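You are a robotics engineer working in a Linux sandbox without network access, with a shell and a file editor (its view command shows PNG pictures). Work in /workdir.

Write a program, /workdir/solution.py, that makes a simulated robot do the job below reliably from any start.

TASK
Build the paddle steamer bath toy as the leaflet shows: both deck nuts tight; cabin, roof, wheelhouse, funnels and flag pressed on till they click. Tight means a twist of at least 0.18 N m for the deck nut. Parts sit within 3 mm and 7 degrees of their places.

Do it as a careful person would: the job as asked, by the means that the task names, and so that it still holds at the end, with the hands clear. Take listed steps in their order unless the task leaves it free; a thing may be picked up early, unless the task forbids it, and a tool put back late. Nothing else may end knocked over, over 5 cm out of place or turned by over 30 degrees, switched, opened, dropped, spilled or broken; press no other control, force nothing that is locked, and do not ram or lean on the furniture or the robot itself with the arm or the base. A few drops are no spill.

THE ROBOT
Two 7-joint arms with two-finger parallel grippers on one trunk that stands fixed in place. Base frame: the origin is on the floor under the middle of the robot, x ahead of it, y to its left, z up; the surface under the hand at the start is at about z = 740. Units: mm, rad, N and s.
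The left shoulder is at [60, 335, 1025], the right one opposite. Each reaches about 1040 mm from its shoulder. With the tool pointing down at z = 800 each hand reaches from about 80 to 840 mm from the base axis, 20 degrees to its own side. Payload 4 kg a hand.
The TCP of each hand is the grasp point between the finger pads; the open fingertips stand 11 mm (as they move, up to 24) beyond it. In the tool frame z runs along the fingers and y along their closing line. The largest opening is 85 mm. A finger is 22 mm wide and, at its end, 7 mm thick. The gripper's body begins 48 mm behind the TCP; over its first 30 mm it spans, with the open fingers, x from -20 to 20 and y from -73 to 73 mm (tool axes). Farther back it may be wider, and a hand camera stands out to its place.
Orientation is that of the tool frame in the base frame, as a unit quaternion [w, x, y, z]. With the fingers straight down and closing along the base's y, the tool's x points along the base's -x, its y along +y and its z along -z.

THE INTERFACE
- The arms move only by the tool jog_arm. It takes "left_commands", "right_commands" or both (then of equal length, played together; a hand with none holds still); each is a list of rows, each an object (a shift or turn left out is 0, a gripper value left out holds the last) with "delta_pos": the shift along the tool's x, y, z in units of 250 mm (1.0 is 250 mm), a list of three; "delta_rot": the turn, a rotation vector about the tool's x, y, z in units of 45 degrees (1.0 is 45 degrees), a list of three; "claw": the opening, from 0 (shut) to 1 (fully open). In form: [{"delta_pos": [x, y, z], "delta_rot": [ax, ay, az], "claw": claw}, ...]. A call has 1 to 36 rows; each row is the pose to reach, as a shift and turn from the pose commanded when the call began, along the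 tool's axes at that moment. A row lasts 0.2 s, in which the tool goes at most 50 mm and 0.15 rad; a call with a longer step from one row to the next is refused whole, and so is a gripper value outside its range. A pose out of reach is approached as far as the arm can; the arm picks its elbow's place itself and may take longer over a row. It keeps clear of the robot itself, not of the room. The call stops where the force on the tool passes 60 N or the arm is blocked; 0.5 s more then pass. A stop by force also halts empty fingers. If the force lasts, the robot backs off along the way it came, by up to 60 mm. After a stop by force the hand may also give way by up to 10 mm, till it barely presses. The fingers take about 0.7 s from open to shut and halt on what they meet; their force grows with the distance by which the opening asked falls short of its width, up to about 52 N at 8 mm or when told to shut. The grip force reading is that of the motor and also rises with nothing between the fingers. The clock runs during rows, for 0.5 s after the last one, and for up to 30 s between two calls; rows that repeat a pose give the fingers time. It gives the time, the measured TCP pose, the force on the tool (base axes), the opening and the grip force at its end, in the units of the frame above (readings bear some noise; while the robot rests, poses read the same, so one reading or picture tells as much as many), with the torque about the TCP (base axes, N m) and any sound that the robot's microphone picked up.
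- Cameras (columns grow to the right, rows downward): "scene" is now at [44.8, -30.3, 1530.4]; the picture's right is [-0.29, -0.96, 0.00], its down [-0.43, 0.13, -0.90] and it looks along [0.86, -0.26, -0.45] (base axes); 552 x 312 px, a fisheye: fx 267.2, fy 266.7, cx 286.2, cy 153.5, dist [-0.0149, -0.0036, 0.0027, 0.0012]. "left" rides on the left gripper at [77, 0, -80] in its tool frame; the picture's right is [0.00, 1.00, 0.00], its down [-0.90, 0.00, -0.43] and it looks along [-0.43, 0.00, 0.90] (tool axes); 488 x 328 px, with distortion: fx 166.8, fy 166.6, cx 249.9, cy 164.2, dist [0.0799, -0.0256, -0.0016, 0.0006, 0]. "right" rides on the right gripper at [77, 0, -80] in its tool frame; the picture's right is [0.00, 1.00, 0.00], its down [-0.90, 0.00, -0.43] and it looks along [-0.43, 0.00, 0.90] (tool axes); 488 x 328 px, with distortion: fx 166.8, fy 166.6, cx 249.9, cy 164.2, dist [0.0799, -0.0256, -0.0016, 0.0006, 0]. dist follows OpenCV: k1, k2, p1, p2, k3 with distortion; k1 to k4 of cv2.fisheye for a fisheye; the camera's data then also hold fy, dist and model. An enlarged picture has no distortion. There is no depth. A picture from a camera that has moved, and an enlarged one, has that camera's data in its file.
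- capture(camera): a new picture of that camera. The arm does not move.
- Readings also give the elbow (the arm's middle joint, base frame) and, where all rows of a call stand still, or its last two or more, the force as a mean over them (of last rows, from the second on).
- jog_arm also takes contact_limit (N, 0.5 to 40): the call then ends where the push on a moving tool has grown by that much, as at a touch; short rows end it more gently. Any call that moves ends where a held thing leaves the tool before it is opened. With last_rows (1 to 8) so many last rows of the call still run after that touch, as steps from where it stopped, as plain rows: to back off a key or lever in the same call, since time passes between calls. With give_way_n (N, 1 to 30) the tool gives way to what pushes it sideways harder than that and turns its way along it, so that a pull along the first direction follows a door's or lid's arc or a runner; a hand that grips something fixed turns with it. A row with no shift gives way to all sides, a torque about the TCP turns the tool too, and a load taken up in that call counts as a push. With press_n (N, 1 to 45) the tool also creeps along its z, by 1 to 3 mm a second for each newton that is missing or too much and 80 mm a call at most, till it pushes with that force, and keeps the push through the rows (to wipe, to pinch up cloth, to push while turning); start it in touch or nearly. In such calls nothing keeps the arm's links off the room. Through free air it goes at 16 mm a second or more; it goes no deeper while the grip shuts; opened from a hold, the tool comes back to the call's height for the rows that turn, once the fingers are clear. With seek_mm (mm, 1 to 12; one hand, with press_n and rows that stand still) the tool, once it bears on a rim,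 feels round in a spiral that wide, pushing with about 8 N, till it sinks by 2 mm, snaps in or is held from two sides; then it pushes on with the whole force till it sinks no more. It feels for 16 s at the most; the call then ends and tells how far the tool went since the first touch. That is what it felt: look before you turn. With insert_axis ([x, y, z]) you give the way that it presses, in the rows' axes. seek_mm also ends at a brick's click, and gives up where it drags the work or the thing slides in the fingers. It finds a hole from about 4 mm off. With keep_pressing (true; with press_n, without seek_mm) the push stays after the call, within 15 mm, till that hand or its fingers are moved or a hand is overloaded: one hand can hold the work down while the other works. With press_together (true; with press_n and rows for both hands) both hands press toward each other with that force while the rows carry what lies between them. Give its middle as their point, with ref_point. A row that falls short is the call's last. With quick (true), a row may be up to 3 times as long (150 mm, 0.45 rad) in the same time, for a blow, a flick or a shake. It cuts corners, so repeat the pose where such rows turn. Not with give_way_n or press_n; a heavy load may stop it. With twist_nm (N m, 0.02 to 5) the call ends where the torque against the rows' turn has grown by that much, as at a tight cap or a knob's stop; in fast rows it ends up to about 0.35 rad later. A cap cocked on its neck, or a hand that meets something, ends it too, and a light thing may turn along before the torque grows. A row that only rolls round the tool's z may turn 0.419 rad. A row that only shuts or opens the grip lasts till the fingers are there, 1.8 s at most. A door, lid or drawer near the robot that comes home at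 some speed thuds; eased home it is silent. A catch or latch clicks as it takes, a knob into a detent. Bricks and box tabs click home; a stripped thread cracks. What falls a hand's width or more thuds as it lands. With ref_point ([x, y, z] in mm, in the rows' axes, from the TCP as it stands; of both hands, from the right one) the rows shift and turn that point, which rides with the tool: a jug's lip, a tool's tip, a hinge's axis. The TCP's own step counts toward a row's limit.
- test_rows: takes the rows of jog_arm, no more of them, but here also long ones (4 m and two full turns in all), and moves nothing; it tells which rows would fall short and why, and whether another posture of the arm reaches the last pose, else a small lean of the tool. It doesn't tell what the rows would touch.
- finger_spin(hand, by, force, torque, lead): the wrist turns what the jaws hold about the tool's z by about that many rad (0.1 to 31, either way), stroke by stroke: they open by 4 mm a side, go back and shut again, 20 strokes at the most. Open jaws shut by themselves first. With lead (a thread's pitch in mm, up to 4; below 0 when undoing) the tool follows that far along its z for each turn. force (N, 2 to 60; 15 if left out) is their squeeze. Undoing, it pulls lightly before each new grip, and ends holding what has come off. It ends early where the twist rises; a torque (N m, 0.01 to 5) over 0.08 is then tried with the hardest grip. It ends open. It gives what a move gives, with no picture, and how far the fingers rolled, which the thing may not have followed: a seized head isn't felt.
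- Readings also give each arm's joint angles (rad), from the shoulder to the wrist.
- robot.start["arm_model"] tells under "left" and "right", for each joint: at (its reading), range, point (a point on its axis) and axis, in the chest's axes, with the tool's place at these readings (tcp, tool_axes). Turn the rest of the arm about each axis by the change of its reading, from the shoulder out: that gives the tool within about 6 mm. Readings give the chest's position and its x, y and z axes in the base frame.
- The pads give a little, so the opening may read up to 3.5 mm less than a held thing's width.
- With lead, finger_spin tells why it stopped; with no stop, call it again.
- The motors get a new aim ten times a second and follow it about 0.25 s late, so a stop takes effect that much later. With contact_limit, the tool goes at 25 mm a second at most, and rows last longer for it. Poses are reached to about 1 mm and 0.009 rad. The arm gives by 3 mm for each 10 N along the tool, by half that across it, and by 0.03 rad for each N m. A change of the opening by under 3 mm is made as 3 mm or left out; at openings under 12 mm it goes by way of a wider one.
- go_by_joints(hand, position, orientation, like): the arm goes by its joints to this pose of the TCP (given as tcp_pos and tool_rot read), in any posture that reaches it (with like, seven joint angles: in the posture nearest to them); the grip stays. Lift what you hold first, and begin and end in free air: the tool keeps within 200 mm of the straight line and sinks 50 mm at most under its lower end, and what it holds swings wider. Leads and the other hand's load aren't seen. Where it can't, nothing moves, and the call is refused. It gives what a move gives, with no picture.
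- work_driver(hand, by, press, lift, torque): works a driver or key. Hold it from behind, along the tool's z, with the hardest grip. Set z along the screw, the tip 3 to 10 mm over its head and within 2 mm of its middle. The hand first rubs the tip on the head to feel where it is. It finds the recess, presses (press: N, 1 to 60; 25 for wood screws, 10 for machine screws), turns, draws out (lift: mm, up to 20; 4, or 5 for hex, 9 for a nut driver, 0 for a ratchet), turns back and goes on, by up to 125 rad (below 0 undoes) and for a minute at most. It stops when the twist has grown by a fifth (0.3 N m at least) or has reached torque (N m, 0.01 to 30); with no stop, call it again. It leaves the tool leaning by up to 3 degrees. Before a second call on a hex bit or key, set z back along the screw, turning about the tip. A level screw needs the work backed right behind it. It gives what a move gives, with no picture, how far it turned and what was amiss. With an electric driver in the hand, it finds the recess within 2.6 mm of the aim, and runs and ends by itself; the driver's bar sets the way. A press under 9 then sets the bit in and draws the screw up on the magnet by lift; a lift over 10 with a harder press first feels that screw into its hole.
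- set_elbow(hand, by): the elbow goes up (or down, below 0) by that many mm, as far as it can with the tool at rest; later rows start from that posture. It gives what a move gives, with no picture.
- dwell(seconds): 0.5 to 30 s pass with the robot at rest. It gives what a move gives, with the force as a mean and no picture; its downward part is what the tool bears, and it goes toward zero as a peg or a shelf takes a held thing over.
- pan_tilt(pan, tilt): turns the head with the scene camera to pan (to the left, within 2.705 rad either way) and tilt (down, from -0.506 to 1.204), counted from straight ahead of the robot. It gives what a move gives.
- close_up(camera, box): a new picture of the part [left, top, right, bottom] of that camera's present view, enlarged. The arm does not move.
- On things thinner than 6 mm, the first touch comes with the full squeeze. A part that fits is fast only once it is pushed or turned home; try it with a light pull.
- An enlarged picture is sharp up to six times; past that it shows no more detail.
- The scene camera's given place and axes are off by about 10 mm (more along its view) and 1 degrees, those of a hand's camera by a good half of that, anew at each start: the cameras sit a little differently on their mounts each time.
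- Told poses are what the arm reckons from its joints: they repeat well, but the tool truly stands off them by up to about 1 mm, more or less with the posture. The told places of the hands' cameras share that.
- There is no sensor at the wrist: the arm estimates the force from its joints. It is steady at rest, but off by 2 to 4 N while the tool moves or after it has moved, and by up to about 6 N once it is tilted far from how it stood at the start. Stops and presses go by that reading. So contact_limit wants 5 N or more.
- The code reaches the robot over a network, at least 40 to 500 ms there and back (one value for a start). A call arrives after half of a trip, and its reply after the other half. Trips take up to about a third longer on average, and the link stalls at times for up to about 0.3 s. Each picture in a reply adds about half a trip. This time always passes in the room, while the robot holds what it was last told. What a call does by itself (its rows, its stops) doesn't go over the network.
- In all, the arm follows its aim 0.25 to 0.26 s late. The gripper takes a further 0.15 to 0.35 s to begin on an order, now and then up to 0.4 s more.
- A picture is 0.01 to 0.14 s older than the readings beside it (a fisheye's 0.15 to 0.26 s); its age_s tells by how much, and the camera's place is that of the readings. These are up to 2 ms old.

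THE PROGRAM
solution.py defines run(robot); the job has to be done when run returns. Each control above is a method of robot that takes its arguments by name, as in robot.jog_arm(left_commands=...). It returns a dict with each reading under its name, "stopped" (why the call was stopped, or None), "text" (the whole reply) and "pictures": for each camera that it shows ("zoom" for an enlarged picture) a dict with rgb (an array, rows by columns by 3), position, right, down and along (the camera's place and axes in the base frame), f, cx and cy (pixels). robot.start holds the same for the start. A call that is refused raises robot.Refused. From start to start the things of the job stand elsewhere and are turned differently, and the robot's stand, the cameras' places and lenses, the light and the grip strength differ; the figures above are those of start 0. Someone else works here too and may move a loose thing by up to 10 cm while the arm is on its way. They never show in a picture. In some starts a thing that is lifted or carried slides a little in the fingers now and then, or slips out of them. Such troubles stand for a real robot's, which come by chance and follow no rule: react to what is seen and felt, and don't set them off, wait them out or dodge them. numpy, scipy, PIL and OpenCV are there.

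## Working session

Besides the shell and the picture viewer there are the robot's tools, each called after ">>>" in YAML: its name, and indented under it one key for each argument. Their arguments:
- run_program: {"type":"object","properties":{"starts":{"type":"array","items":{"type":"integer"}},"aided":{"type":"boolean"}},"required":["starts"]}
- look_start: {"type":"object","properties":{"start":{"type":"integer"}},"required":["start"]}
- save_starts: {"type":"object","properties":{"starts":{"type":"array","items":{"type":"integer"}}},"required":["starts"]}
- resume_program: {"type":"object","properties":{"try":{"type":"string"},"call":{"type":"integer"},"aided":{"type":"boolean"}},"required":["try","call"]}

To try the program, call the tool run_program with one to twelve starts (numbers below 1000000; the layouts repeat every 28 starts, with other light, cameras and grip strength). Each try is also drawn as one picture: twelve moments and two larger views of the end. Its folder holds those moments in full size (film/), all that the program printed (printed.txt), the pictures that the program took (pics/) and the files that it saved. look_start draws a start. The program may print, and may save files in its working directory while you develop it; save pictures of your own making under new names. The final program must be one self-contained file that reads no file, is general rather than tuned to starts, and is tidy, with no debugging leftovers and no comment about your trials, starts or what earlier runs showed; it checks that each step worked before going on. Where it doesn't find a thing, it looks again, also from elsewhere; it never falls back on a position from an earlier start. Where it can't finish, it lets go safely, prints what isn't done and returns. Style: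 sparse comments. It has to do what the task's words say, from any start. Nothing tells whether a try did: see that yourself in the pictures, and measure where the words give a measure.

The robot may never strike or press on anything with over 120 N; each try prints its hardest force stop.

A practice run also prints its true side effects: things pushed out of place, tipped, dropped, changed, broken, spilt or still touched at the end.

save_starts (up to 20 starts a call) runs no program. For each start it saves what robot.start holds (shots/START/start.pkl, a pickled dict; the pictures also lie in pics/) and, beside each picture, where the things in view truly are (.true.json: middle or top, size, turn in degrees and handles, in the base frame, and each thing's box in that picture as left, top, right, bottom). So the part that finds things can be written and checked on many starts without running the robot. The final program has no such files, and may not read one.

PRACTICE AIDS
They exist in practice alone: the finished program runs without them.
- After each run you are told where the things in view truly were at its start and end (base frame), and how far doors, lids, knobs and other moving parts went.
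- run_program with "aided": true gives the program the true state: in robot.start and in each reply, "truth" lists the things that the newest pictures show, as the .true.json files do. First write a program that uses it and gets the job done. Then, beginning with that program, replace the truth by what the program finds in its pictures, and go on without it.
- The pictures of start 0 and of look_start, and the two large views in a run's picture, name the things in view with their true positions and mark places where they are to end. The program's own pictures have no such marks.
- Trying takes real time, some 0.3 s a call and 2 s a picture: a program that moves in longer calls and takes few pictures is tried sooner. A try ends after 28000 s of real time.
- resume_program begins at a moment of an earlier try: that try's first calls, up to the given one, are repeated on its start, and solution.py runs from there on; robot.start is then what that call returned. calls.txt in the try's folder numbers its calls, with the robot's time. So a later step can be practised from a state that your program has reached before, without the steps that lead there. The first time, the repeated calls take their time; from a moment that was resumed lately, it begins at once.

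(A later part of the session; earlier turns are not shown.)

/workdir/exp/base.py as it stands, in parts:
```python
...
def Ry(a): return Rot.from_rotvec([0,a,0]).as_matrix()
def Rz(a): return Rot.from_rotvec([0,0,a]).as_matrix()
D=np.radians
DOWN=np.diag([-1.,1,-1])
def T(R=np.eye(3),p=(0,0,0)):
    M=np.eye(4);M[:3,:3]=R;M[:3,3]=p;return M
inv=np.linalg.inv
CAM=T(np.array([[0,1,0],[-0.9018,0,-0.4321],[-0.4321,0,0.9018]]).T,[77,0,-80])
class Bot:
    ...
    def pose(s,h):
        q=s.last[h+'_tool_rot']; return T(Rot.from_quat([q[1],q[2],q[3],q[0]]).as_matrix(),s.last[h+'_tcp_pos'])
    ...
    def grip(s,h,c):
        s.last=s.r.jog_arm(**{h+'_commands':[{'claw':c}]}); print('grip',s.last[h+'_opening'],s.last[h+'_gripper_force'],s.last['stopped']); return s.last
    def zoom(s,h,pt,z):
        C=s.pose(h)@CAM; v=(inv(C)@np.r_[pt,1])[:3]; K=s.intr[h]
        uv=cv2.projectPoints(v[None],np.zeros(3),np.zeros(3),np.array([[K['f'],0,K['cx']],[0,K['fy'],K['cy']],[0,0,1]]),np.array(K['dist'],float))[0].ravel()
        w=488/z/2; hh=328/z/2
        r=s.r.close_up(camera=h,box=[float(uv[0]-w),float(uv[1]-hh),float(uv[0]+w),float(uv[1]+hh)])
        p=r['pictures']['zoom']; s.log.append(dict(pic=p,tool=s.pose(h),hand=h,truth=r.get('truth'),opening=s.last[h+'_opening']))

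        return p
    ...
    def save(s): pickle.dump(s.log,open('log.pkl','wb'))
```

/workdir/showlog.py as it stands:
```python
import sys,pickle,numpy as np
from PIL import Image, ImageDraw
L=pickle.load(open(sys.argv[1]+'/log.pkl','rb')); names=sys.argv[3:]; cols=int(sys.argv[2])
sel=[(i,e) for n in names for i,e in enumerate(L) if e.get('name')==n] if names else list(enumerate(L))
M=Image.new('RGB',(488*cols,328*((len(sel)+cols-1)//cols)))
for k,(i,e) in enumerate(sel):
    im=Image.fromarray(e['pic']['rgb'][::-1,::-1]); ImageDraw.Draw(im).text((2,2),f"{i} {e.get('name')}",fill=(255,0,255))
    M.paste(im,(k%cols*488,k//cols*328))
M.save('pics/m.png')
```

View /workdir/pics/m1.png

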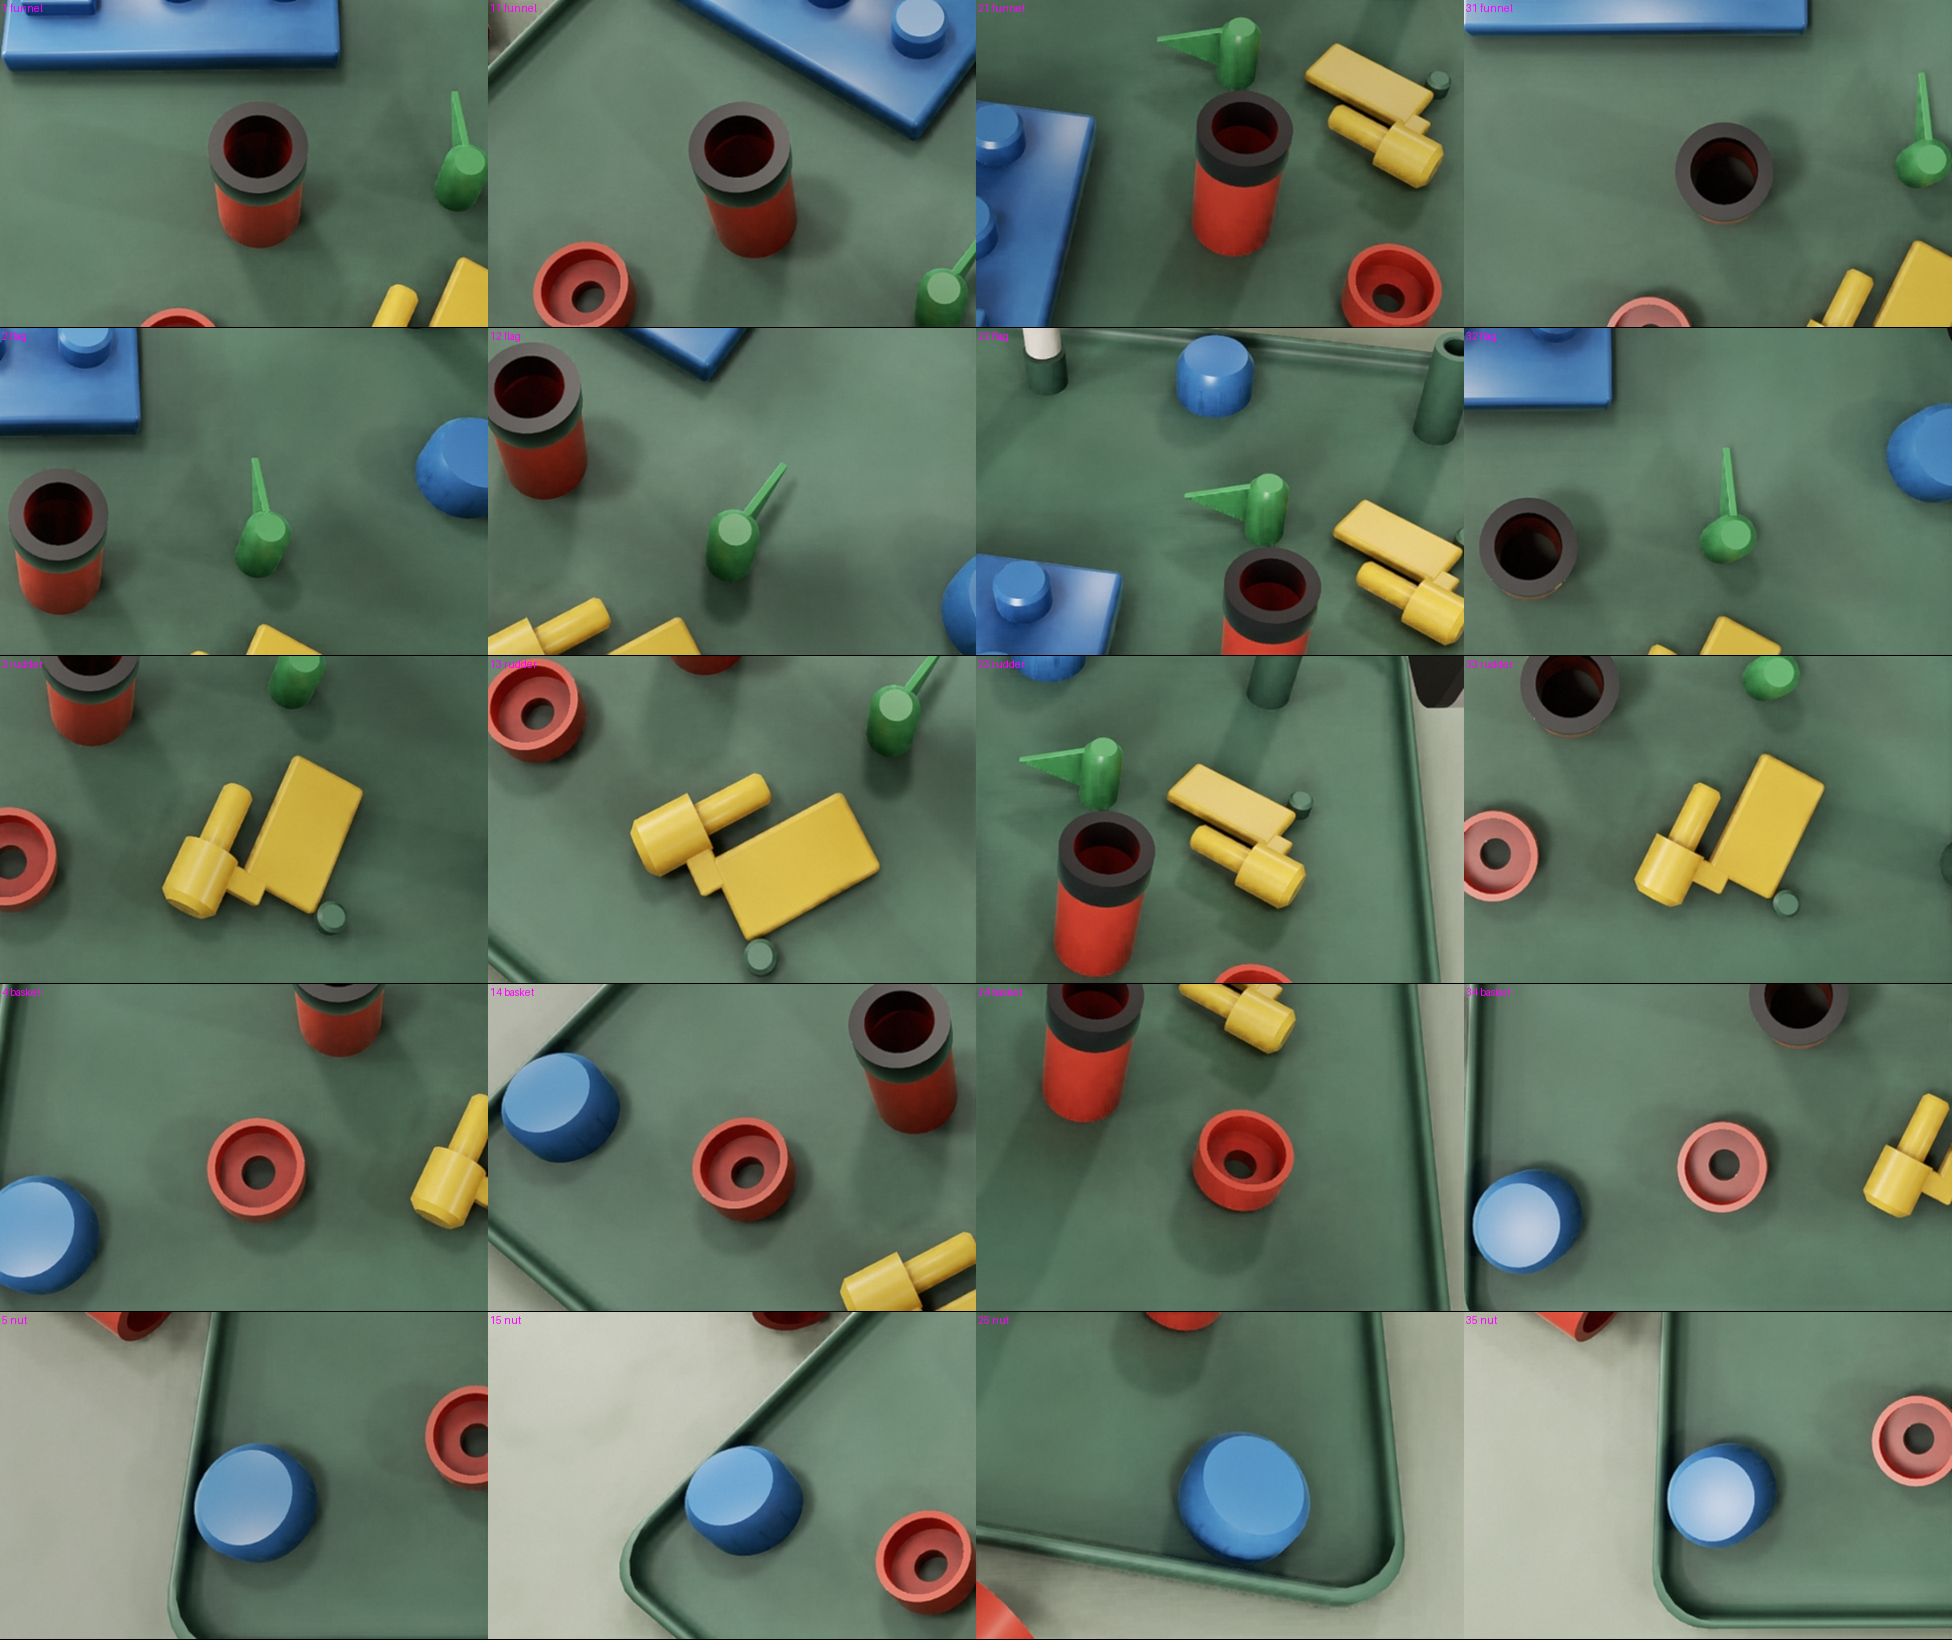

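View /workdir/pics/m.png

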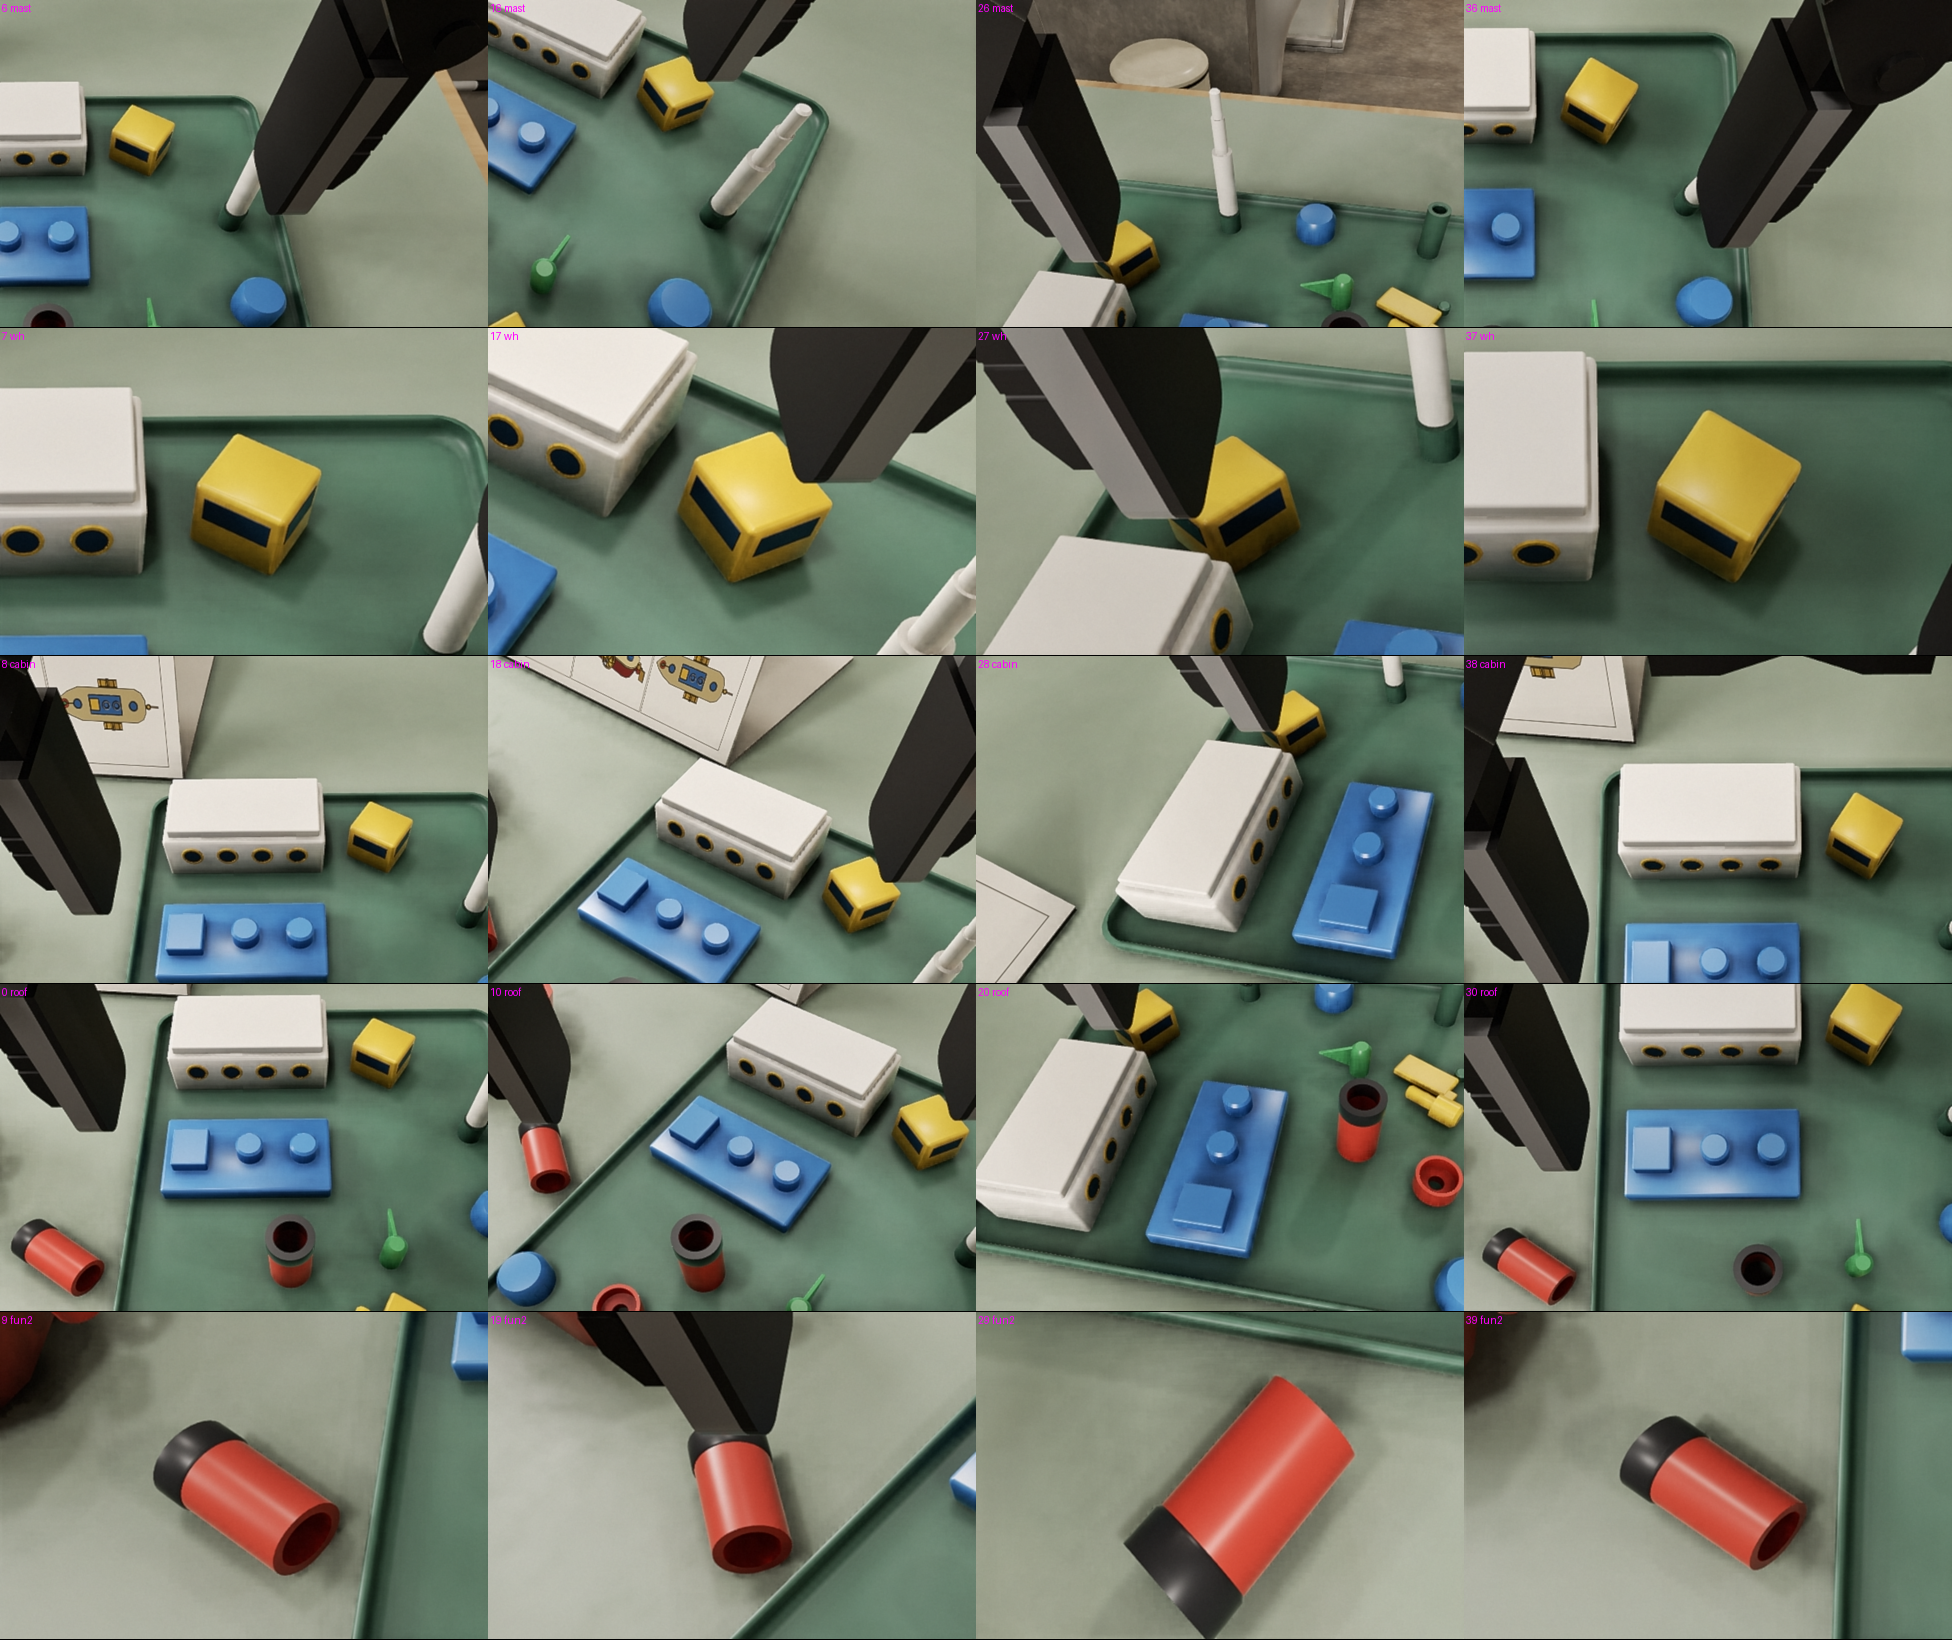

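```bash
cd /workdir; cat >> exp/base.py <<'E'
LIM=np.array([3.054,2.199,3.054,2.53,3.054,2.042,3.054])
def ik(h,G):
    s=1 if h=='left' else -1
    w=G[:3,3]-309.5*G[:3,2]-np.array([60,330*s,1025]); d=np.linalg.norm(w); a,b=420.8,314.4
    c=(d*d-a*a-b*b)/(2*a*b)
    if c>0.97: return None
    q4=np.arccos(c); u=w/d; up=np.array([0,0,1.])-u*u[2]; up/=np.linalg.norm(up); out=np.cross(up,u)*s
    al=(a*a-b*b+d*d)/(2*d); r=np.sqrt(a*a-al*al); best=None
    for phi in D(np.arange(-30,71,10)):
        e=u*al+r*(up*np.cos(phi)+out*np.sin(phi))
        a1=np.arctan2(e[1],e[0]); q2=np.arccos(e[2]/a); R=Rz(a1)@Ry(q2); f=R.T@(w-e); a3=np.arctan2(f[1],f[0])
        M=(R@Rz(a3)@Ry(q4)).T@G[:3,:3]@Rz(np.pi)
        for k in (1,-1):
            q6=k*np.arccos(np.clip(M[2,2],-1,1)); a5=np.arctan2(k*M[1,2],k*M[0,2]); a7=np.arctan2(k*M[2,1],-k*M[2,0])
            q=np.array([-s*a1,q2,s*a3,q4,s*a5,q6,s*a7]); m=LIM-abs(q)
            if m.min()<0.08: continue
            cost=(phi-0.2)**2+np.sum(np.maximum(0,0.5-m)**2)*4+0.2*a5**2
            if best is None or cost<best[0]: best=(cost,q)
    return None if best is None else best[1]
def go(s,h,G):
    q=ik(h,G)
    if q is None: print('no ik',h,G[:3,3]); return False
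    x=Rot.from_matrix(G[:3,:3]).as_quat(); t0=s.last['time']
    try: s.last=s.r.go_by_joints(hand=h,position=list(G[:3,3]),orientation=[x[3],x[0],x[1],x[2]],like=list(q))
    except s.r.Refused as e: print('refused',e); return False
    d=inv(s.pose(h))@G
    print('go',h,np.round(G[:3,3],1),'err',np.round(s.pose(h)[:3,3]-G[:3,3],2),np.round(np.degrees(Rot.from_matrix(d[:3,:3]).as_rotvec()),2),s.last['stopped'],np.round(q,2),np.round(s.last[h+'_joint angles'],2),round(s.last['time']-t0,1))
    return True
def view(s,h,pt,R,dist):
    C=T(R)@CAM
    return s.go(h,T(R,np.array(pt)-C[:3,2]*dist-C[:3,3]))
Bot.go=go; Bot.view=view
def ori(az,tilt): return Rz(D(az))@Ry(D(-tilt))@Rz(np.pi)@DOWN
def shot(s,h,name,p,z):
    try: s.zoom(h,p,z); s.log[-1]['name']=name
    except s.r.Refused as e: print(name,e)
Bot.shot=shot
E
cat exp/base.py > solution.py; cat >> solution.py <<'E'
def run(robot):
    b=Bot(robot)
    t0=time.time()
    b.go('right',T(ori(0,0),[450,-450,1050]))
    for az,tilt,pt,d in [(0,25,[690,-10,780],300),(-90,10,[660,-10,780],270),(-140,0,[680,0,780],270),(60,0,[620,30,780],270),(-20,70,[700,-10,780],270)]:
        if b.view('left',pt,ori(az,tilt),d):
            b.shot('left','hull',[702,-10,780],2)
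            for y in (90,-10,-110): b.shot('left','hullz',[702,y,785],5)
            b.shot('left','ballast',[572,209,757],5)
    for az,tilt,pt,d in [(0,25,[680,300,750],300),(-90,5,[660,300,750],270),(90,5,[660,300,750],270),(0,65,[680,300,750],290)]:
        if b.view('left',pt,ori(az,tilt),d):
            b.shot('left','deck',[676,343,750],2)
            for x in (580,676,770): b.shot('left','deckz',[x,343,750],5)
            b.shot('left','ballast',[572,209,757],5)
            b.shot('left','axle',[731,236,773],3.3)
    b.go('left',T(ori(0,75),[760,20,960]))
    robot.capture(camera='left')
    b.shot('left','leaf',[930,-100,810],3)
    b.shot('left','leaf',[930,10,810],4)
    b.shot('left','leaf',[970,10,870],5)
    b.go('left',T(ori(-90,115),[480,100,950]))
    for az in (0,90):
        b.go('right',T(ori(az,0),[480,-150,980]))
        for c in ((1,0.5,0.25,0) if az else (1,)):
            b.grip('right',c)
            b.shot('left','grip',[480,-150,1040],3); b.log[-1]['other']=b.pose('right')
            b.shot('right','fing',[480,-150,965],2.5)
    b.save()
    print(time.time()-t0)
E
```

```text
(no output)
```

>>> run_program:
  starts: [10]

```text
start 10: the program ran to its end; ended at 117 s after 75 calls; force stops 0; side effects: none; picture: runs/007_start10/film.png
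truly, at the start (base frame, mm): steamer hull middle [702.0, -10.0, 770.0], turned -92.0 degrees; ballast block middle [572.0, 209.0, 757.0], turned 89.0 degrees; paddle wheel axle middle [731.0, 236.0, 773.0], turned -85.0 degrees; steamer deck middle [676.0, 343.0, 754.0], turned 5.0 degrees; steamer mast middle [725.0, -448.0, 793.0], turned -90.0 degrees; lookout basket middle [591.0, -313.0, 751.0], turned 180.0 degrees; steamer rudder middle [596.0, -378.0, 749.0], turned -117.0 degrees; deck nut middle [665.0, -453.0, 752.0], turned -133.0 degrees; deck nut middle [576.0, -259.0, 752.0], turned -108.0 degrees; steamer cabin middle [788.0, -308.0, 762.0], turned -90.0 degrees; cabin roof middle [705.0, -308.0, 754.0], turned -90.0 degrees; steamer wheelhouse middle [781.0, -395.0, 757.0], turned 147.0 degrees; steamer funnel middle [640.0, -206.0, 751.0], turned 146.0 degrees; steamer funnel middle [635.0, -334.0, 766.0], turned -90.0 degrees; mast flag middle [650.0, -390.0, 755.0], turned 0.0 degrees; green toy tray middle [685.0, -360.0, 760.0], turned -90.0 degrees
truly, at the end (base frame, mm): steamer hull middle [702.0, -10.0, 770.0], turned -92.0 degrees; ballast block middle [572.0, 209.0, 757.0], turned 89.0 degrees; paddle wheel axle middle [731.0, 236.0, 773.0], turned -85.0 degrees; steamer deck middle [676.0, 343.0, 754.0], turned 5.0 degrees; steamer mast middle [725.0, -448.0, 793.0], turned -90.0 degrees; lookout basket middle [591.0, -313.0, 751.0], turned 180.0 degrees; steamer rudder middle [596.0, -378.0, 749.0], turned -117.0 degrees; deck nut middle [665.0, -453.0, 752.0], turned -133.0 degrees; deck nut middle [576.0, -259.0, 752.0], turned -108.0 degrees; steamer cabin middle [788.0, -308.0, 762.0], turned -90.0 degrees; cabin roof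 middle [705.0, -308.0, 754.0], turned -90.0 degrees; steamer wheelhouse middle [781.0, -395.0, 757.0], turned 147.0 degrees; steamer funnel middle [640.0, -206.0, 751.0], turned 146.0 degrees; steamer funnel middle [635.0, -334.0, 766.0], turned -90.0 degrees; mast flag middle [650.0, -390.0, 755.0], turned 0.0 degrees; paddle steamer leaflet middle [966.0, -56.0, 873.0], turned -95.0 degrees
0.11  0.  ] None [-0.69  0.27 -0.52  1.56  0.14  1.34  0.16] [-0.69  0.29 -0.52  1.55  0.14  1.34  0.16] 7.9
go left [657.2 -10.  974.9] err [-0.17  0.1  -0.43] [-0.2   0.18 -0.16] None [ 0.51  0.72 -0.25  1.14  0.52  0.99 -0.89] [ 0.53  0.73 -0.21  1.13  0.48  1.   -0.86] 10.7
go left [660.  -20.7 947.9] err [ 0.2  -0.22 -0.09] [-0.07  0.02 -0.09] None [ 0.41  1.01 -0.2   0.56  0.01  1.5   1.06] [ 0.4   1.02 -0.24  0.56  0.05  1.49  1.05] 8.6
go left [649.6 -25.5 943.5] err [ 0.69 -0.1   0.01] [-0.04  0.11  0.13] None [ 0.52  1.11 -0.18  0.33  0.17  1.7   1.87] [ 0.51  1.12 -0.21  0.32  0.19  1.7   1.87] 5.5
go left [639.8  64.4 943.5] err [-0.53  0.25  0.41] [ 0.16 -0.04  0.1 ] None [ 0.35  0.89 -0.21  0.81  0.17  1.45 -1.56] [ 0.36  0.89 -0.18  0.81  0.14  1.45 -1.54] 12.8
go left [568.4  37.9 873.2] err [-0.59 -0.   -0.59] [ 0.04 -0.03  0.21] None [ 0.52  0.9  -0.22  2.33 -0.36 -1.34  0.15] [ 0.53  0.9  -0.2   2.32 -0.35 -1.34  0.13] 11.1
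ballast 376.27323342821893 is not a number from 0 to 328
go left [647.2 300.  944.9] err [-0.37  0.3  -0.03] [ 0.16  0.04 -0.2 ] None [-0.16  0.5  -0.34  1.67  0.37  0.59 -0.37] [-0.14  0.5  -0.3   1.66  0.33  0.58 -0.32] 8.4
go left [660.  274.7 916.3] err [ 0.   -0.23 -0.22] [-0.25  0.22  0.07] None [-0.06  0.81 -0.23  1.08  0.08  1.26  1.44] [-0.06  0.81 -0.25  1.08  0.1   1.26  1.44] 8.6
go left [660.  325.3 916.3] err [ 0.1   0.13 -0.32] [-0.24 -0.11 -0.09] None [-0.05  0.81 -0.23  1.08  0.26  1.29 -1.76] [-0.03  0.81 -0.18  1.07  0.23  1.29 -1.73] 12.6
no ik left [535.90146349 300.         870.49733499]
go left [760.  20. 960.] err [0.  0.3 0.3] [ 0.14  0.11 -0.18] None [ 0.52  0.89 -0.23  1.64 -0.87 -0.97  0.61] [ 0.52  0.89 -0.22  1.64 -0.87 -0.96  0.61] 10.2
refused it found no way there; nothing moved
go right [ 480. -150.  980.] err [-0.3  0.  -0.3] [-0.23  0.11 -0.11] None [ 0.15  0.43 -0.37  1.56  0.16  1.18 -0.55] [ 0.14  0.44 -0.39  1.55  0.17  1.19 -0.56] 5.0
grip 85.2 0.0 None
grip -21.846334356398003 is not a number from 0 to 488
go right [ 480. -150.  980.] err [0.2 0.  0.1] [ 0.16 -0.   -0.32] None [ 0.15  0.43 -0.37  1.56  0.16  1.18  1.02] [ 0.15  0.44 -0.37  1.55  0.17  1.18  1.01] 6.1
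grip 85.2 0.1 None
grip -21.782362319528417 is not a number from 0 to 488
grip 43.2 0.0 None
grip -21.782362319528417 is not a number from 0 to 488
grip 21.2 0.1 None
grip -21.782362319528417 is not a number from 0 to 488
grip 0.0 44.5 None
grip -21.782362319528417 is not a number from 0 to 488
146.03913688659668
```

```bash
cd /workdir; python3 showlog.py runs/007_start10 4 hull hullz; cp pics/m.png pics/m1.png;  python3 showlog.py runs/007_start10 4 deck axle leaf fing ballast
```

```text
(no output)
```

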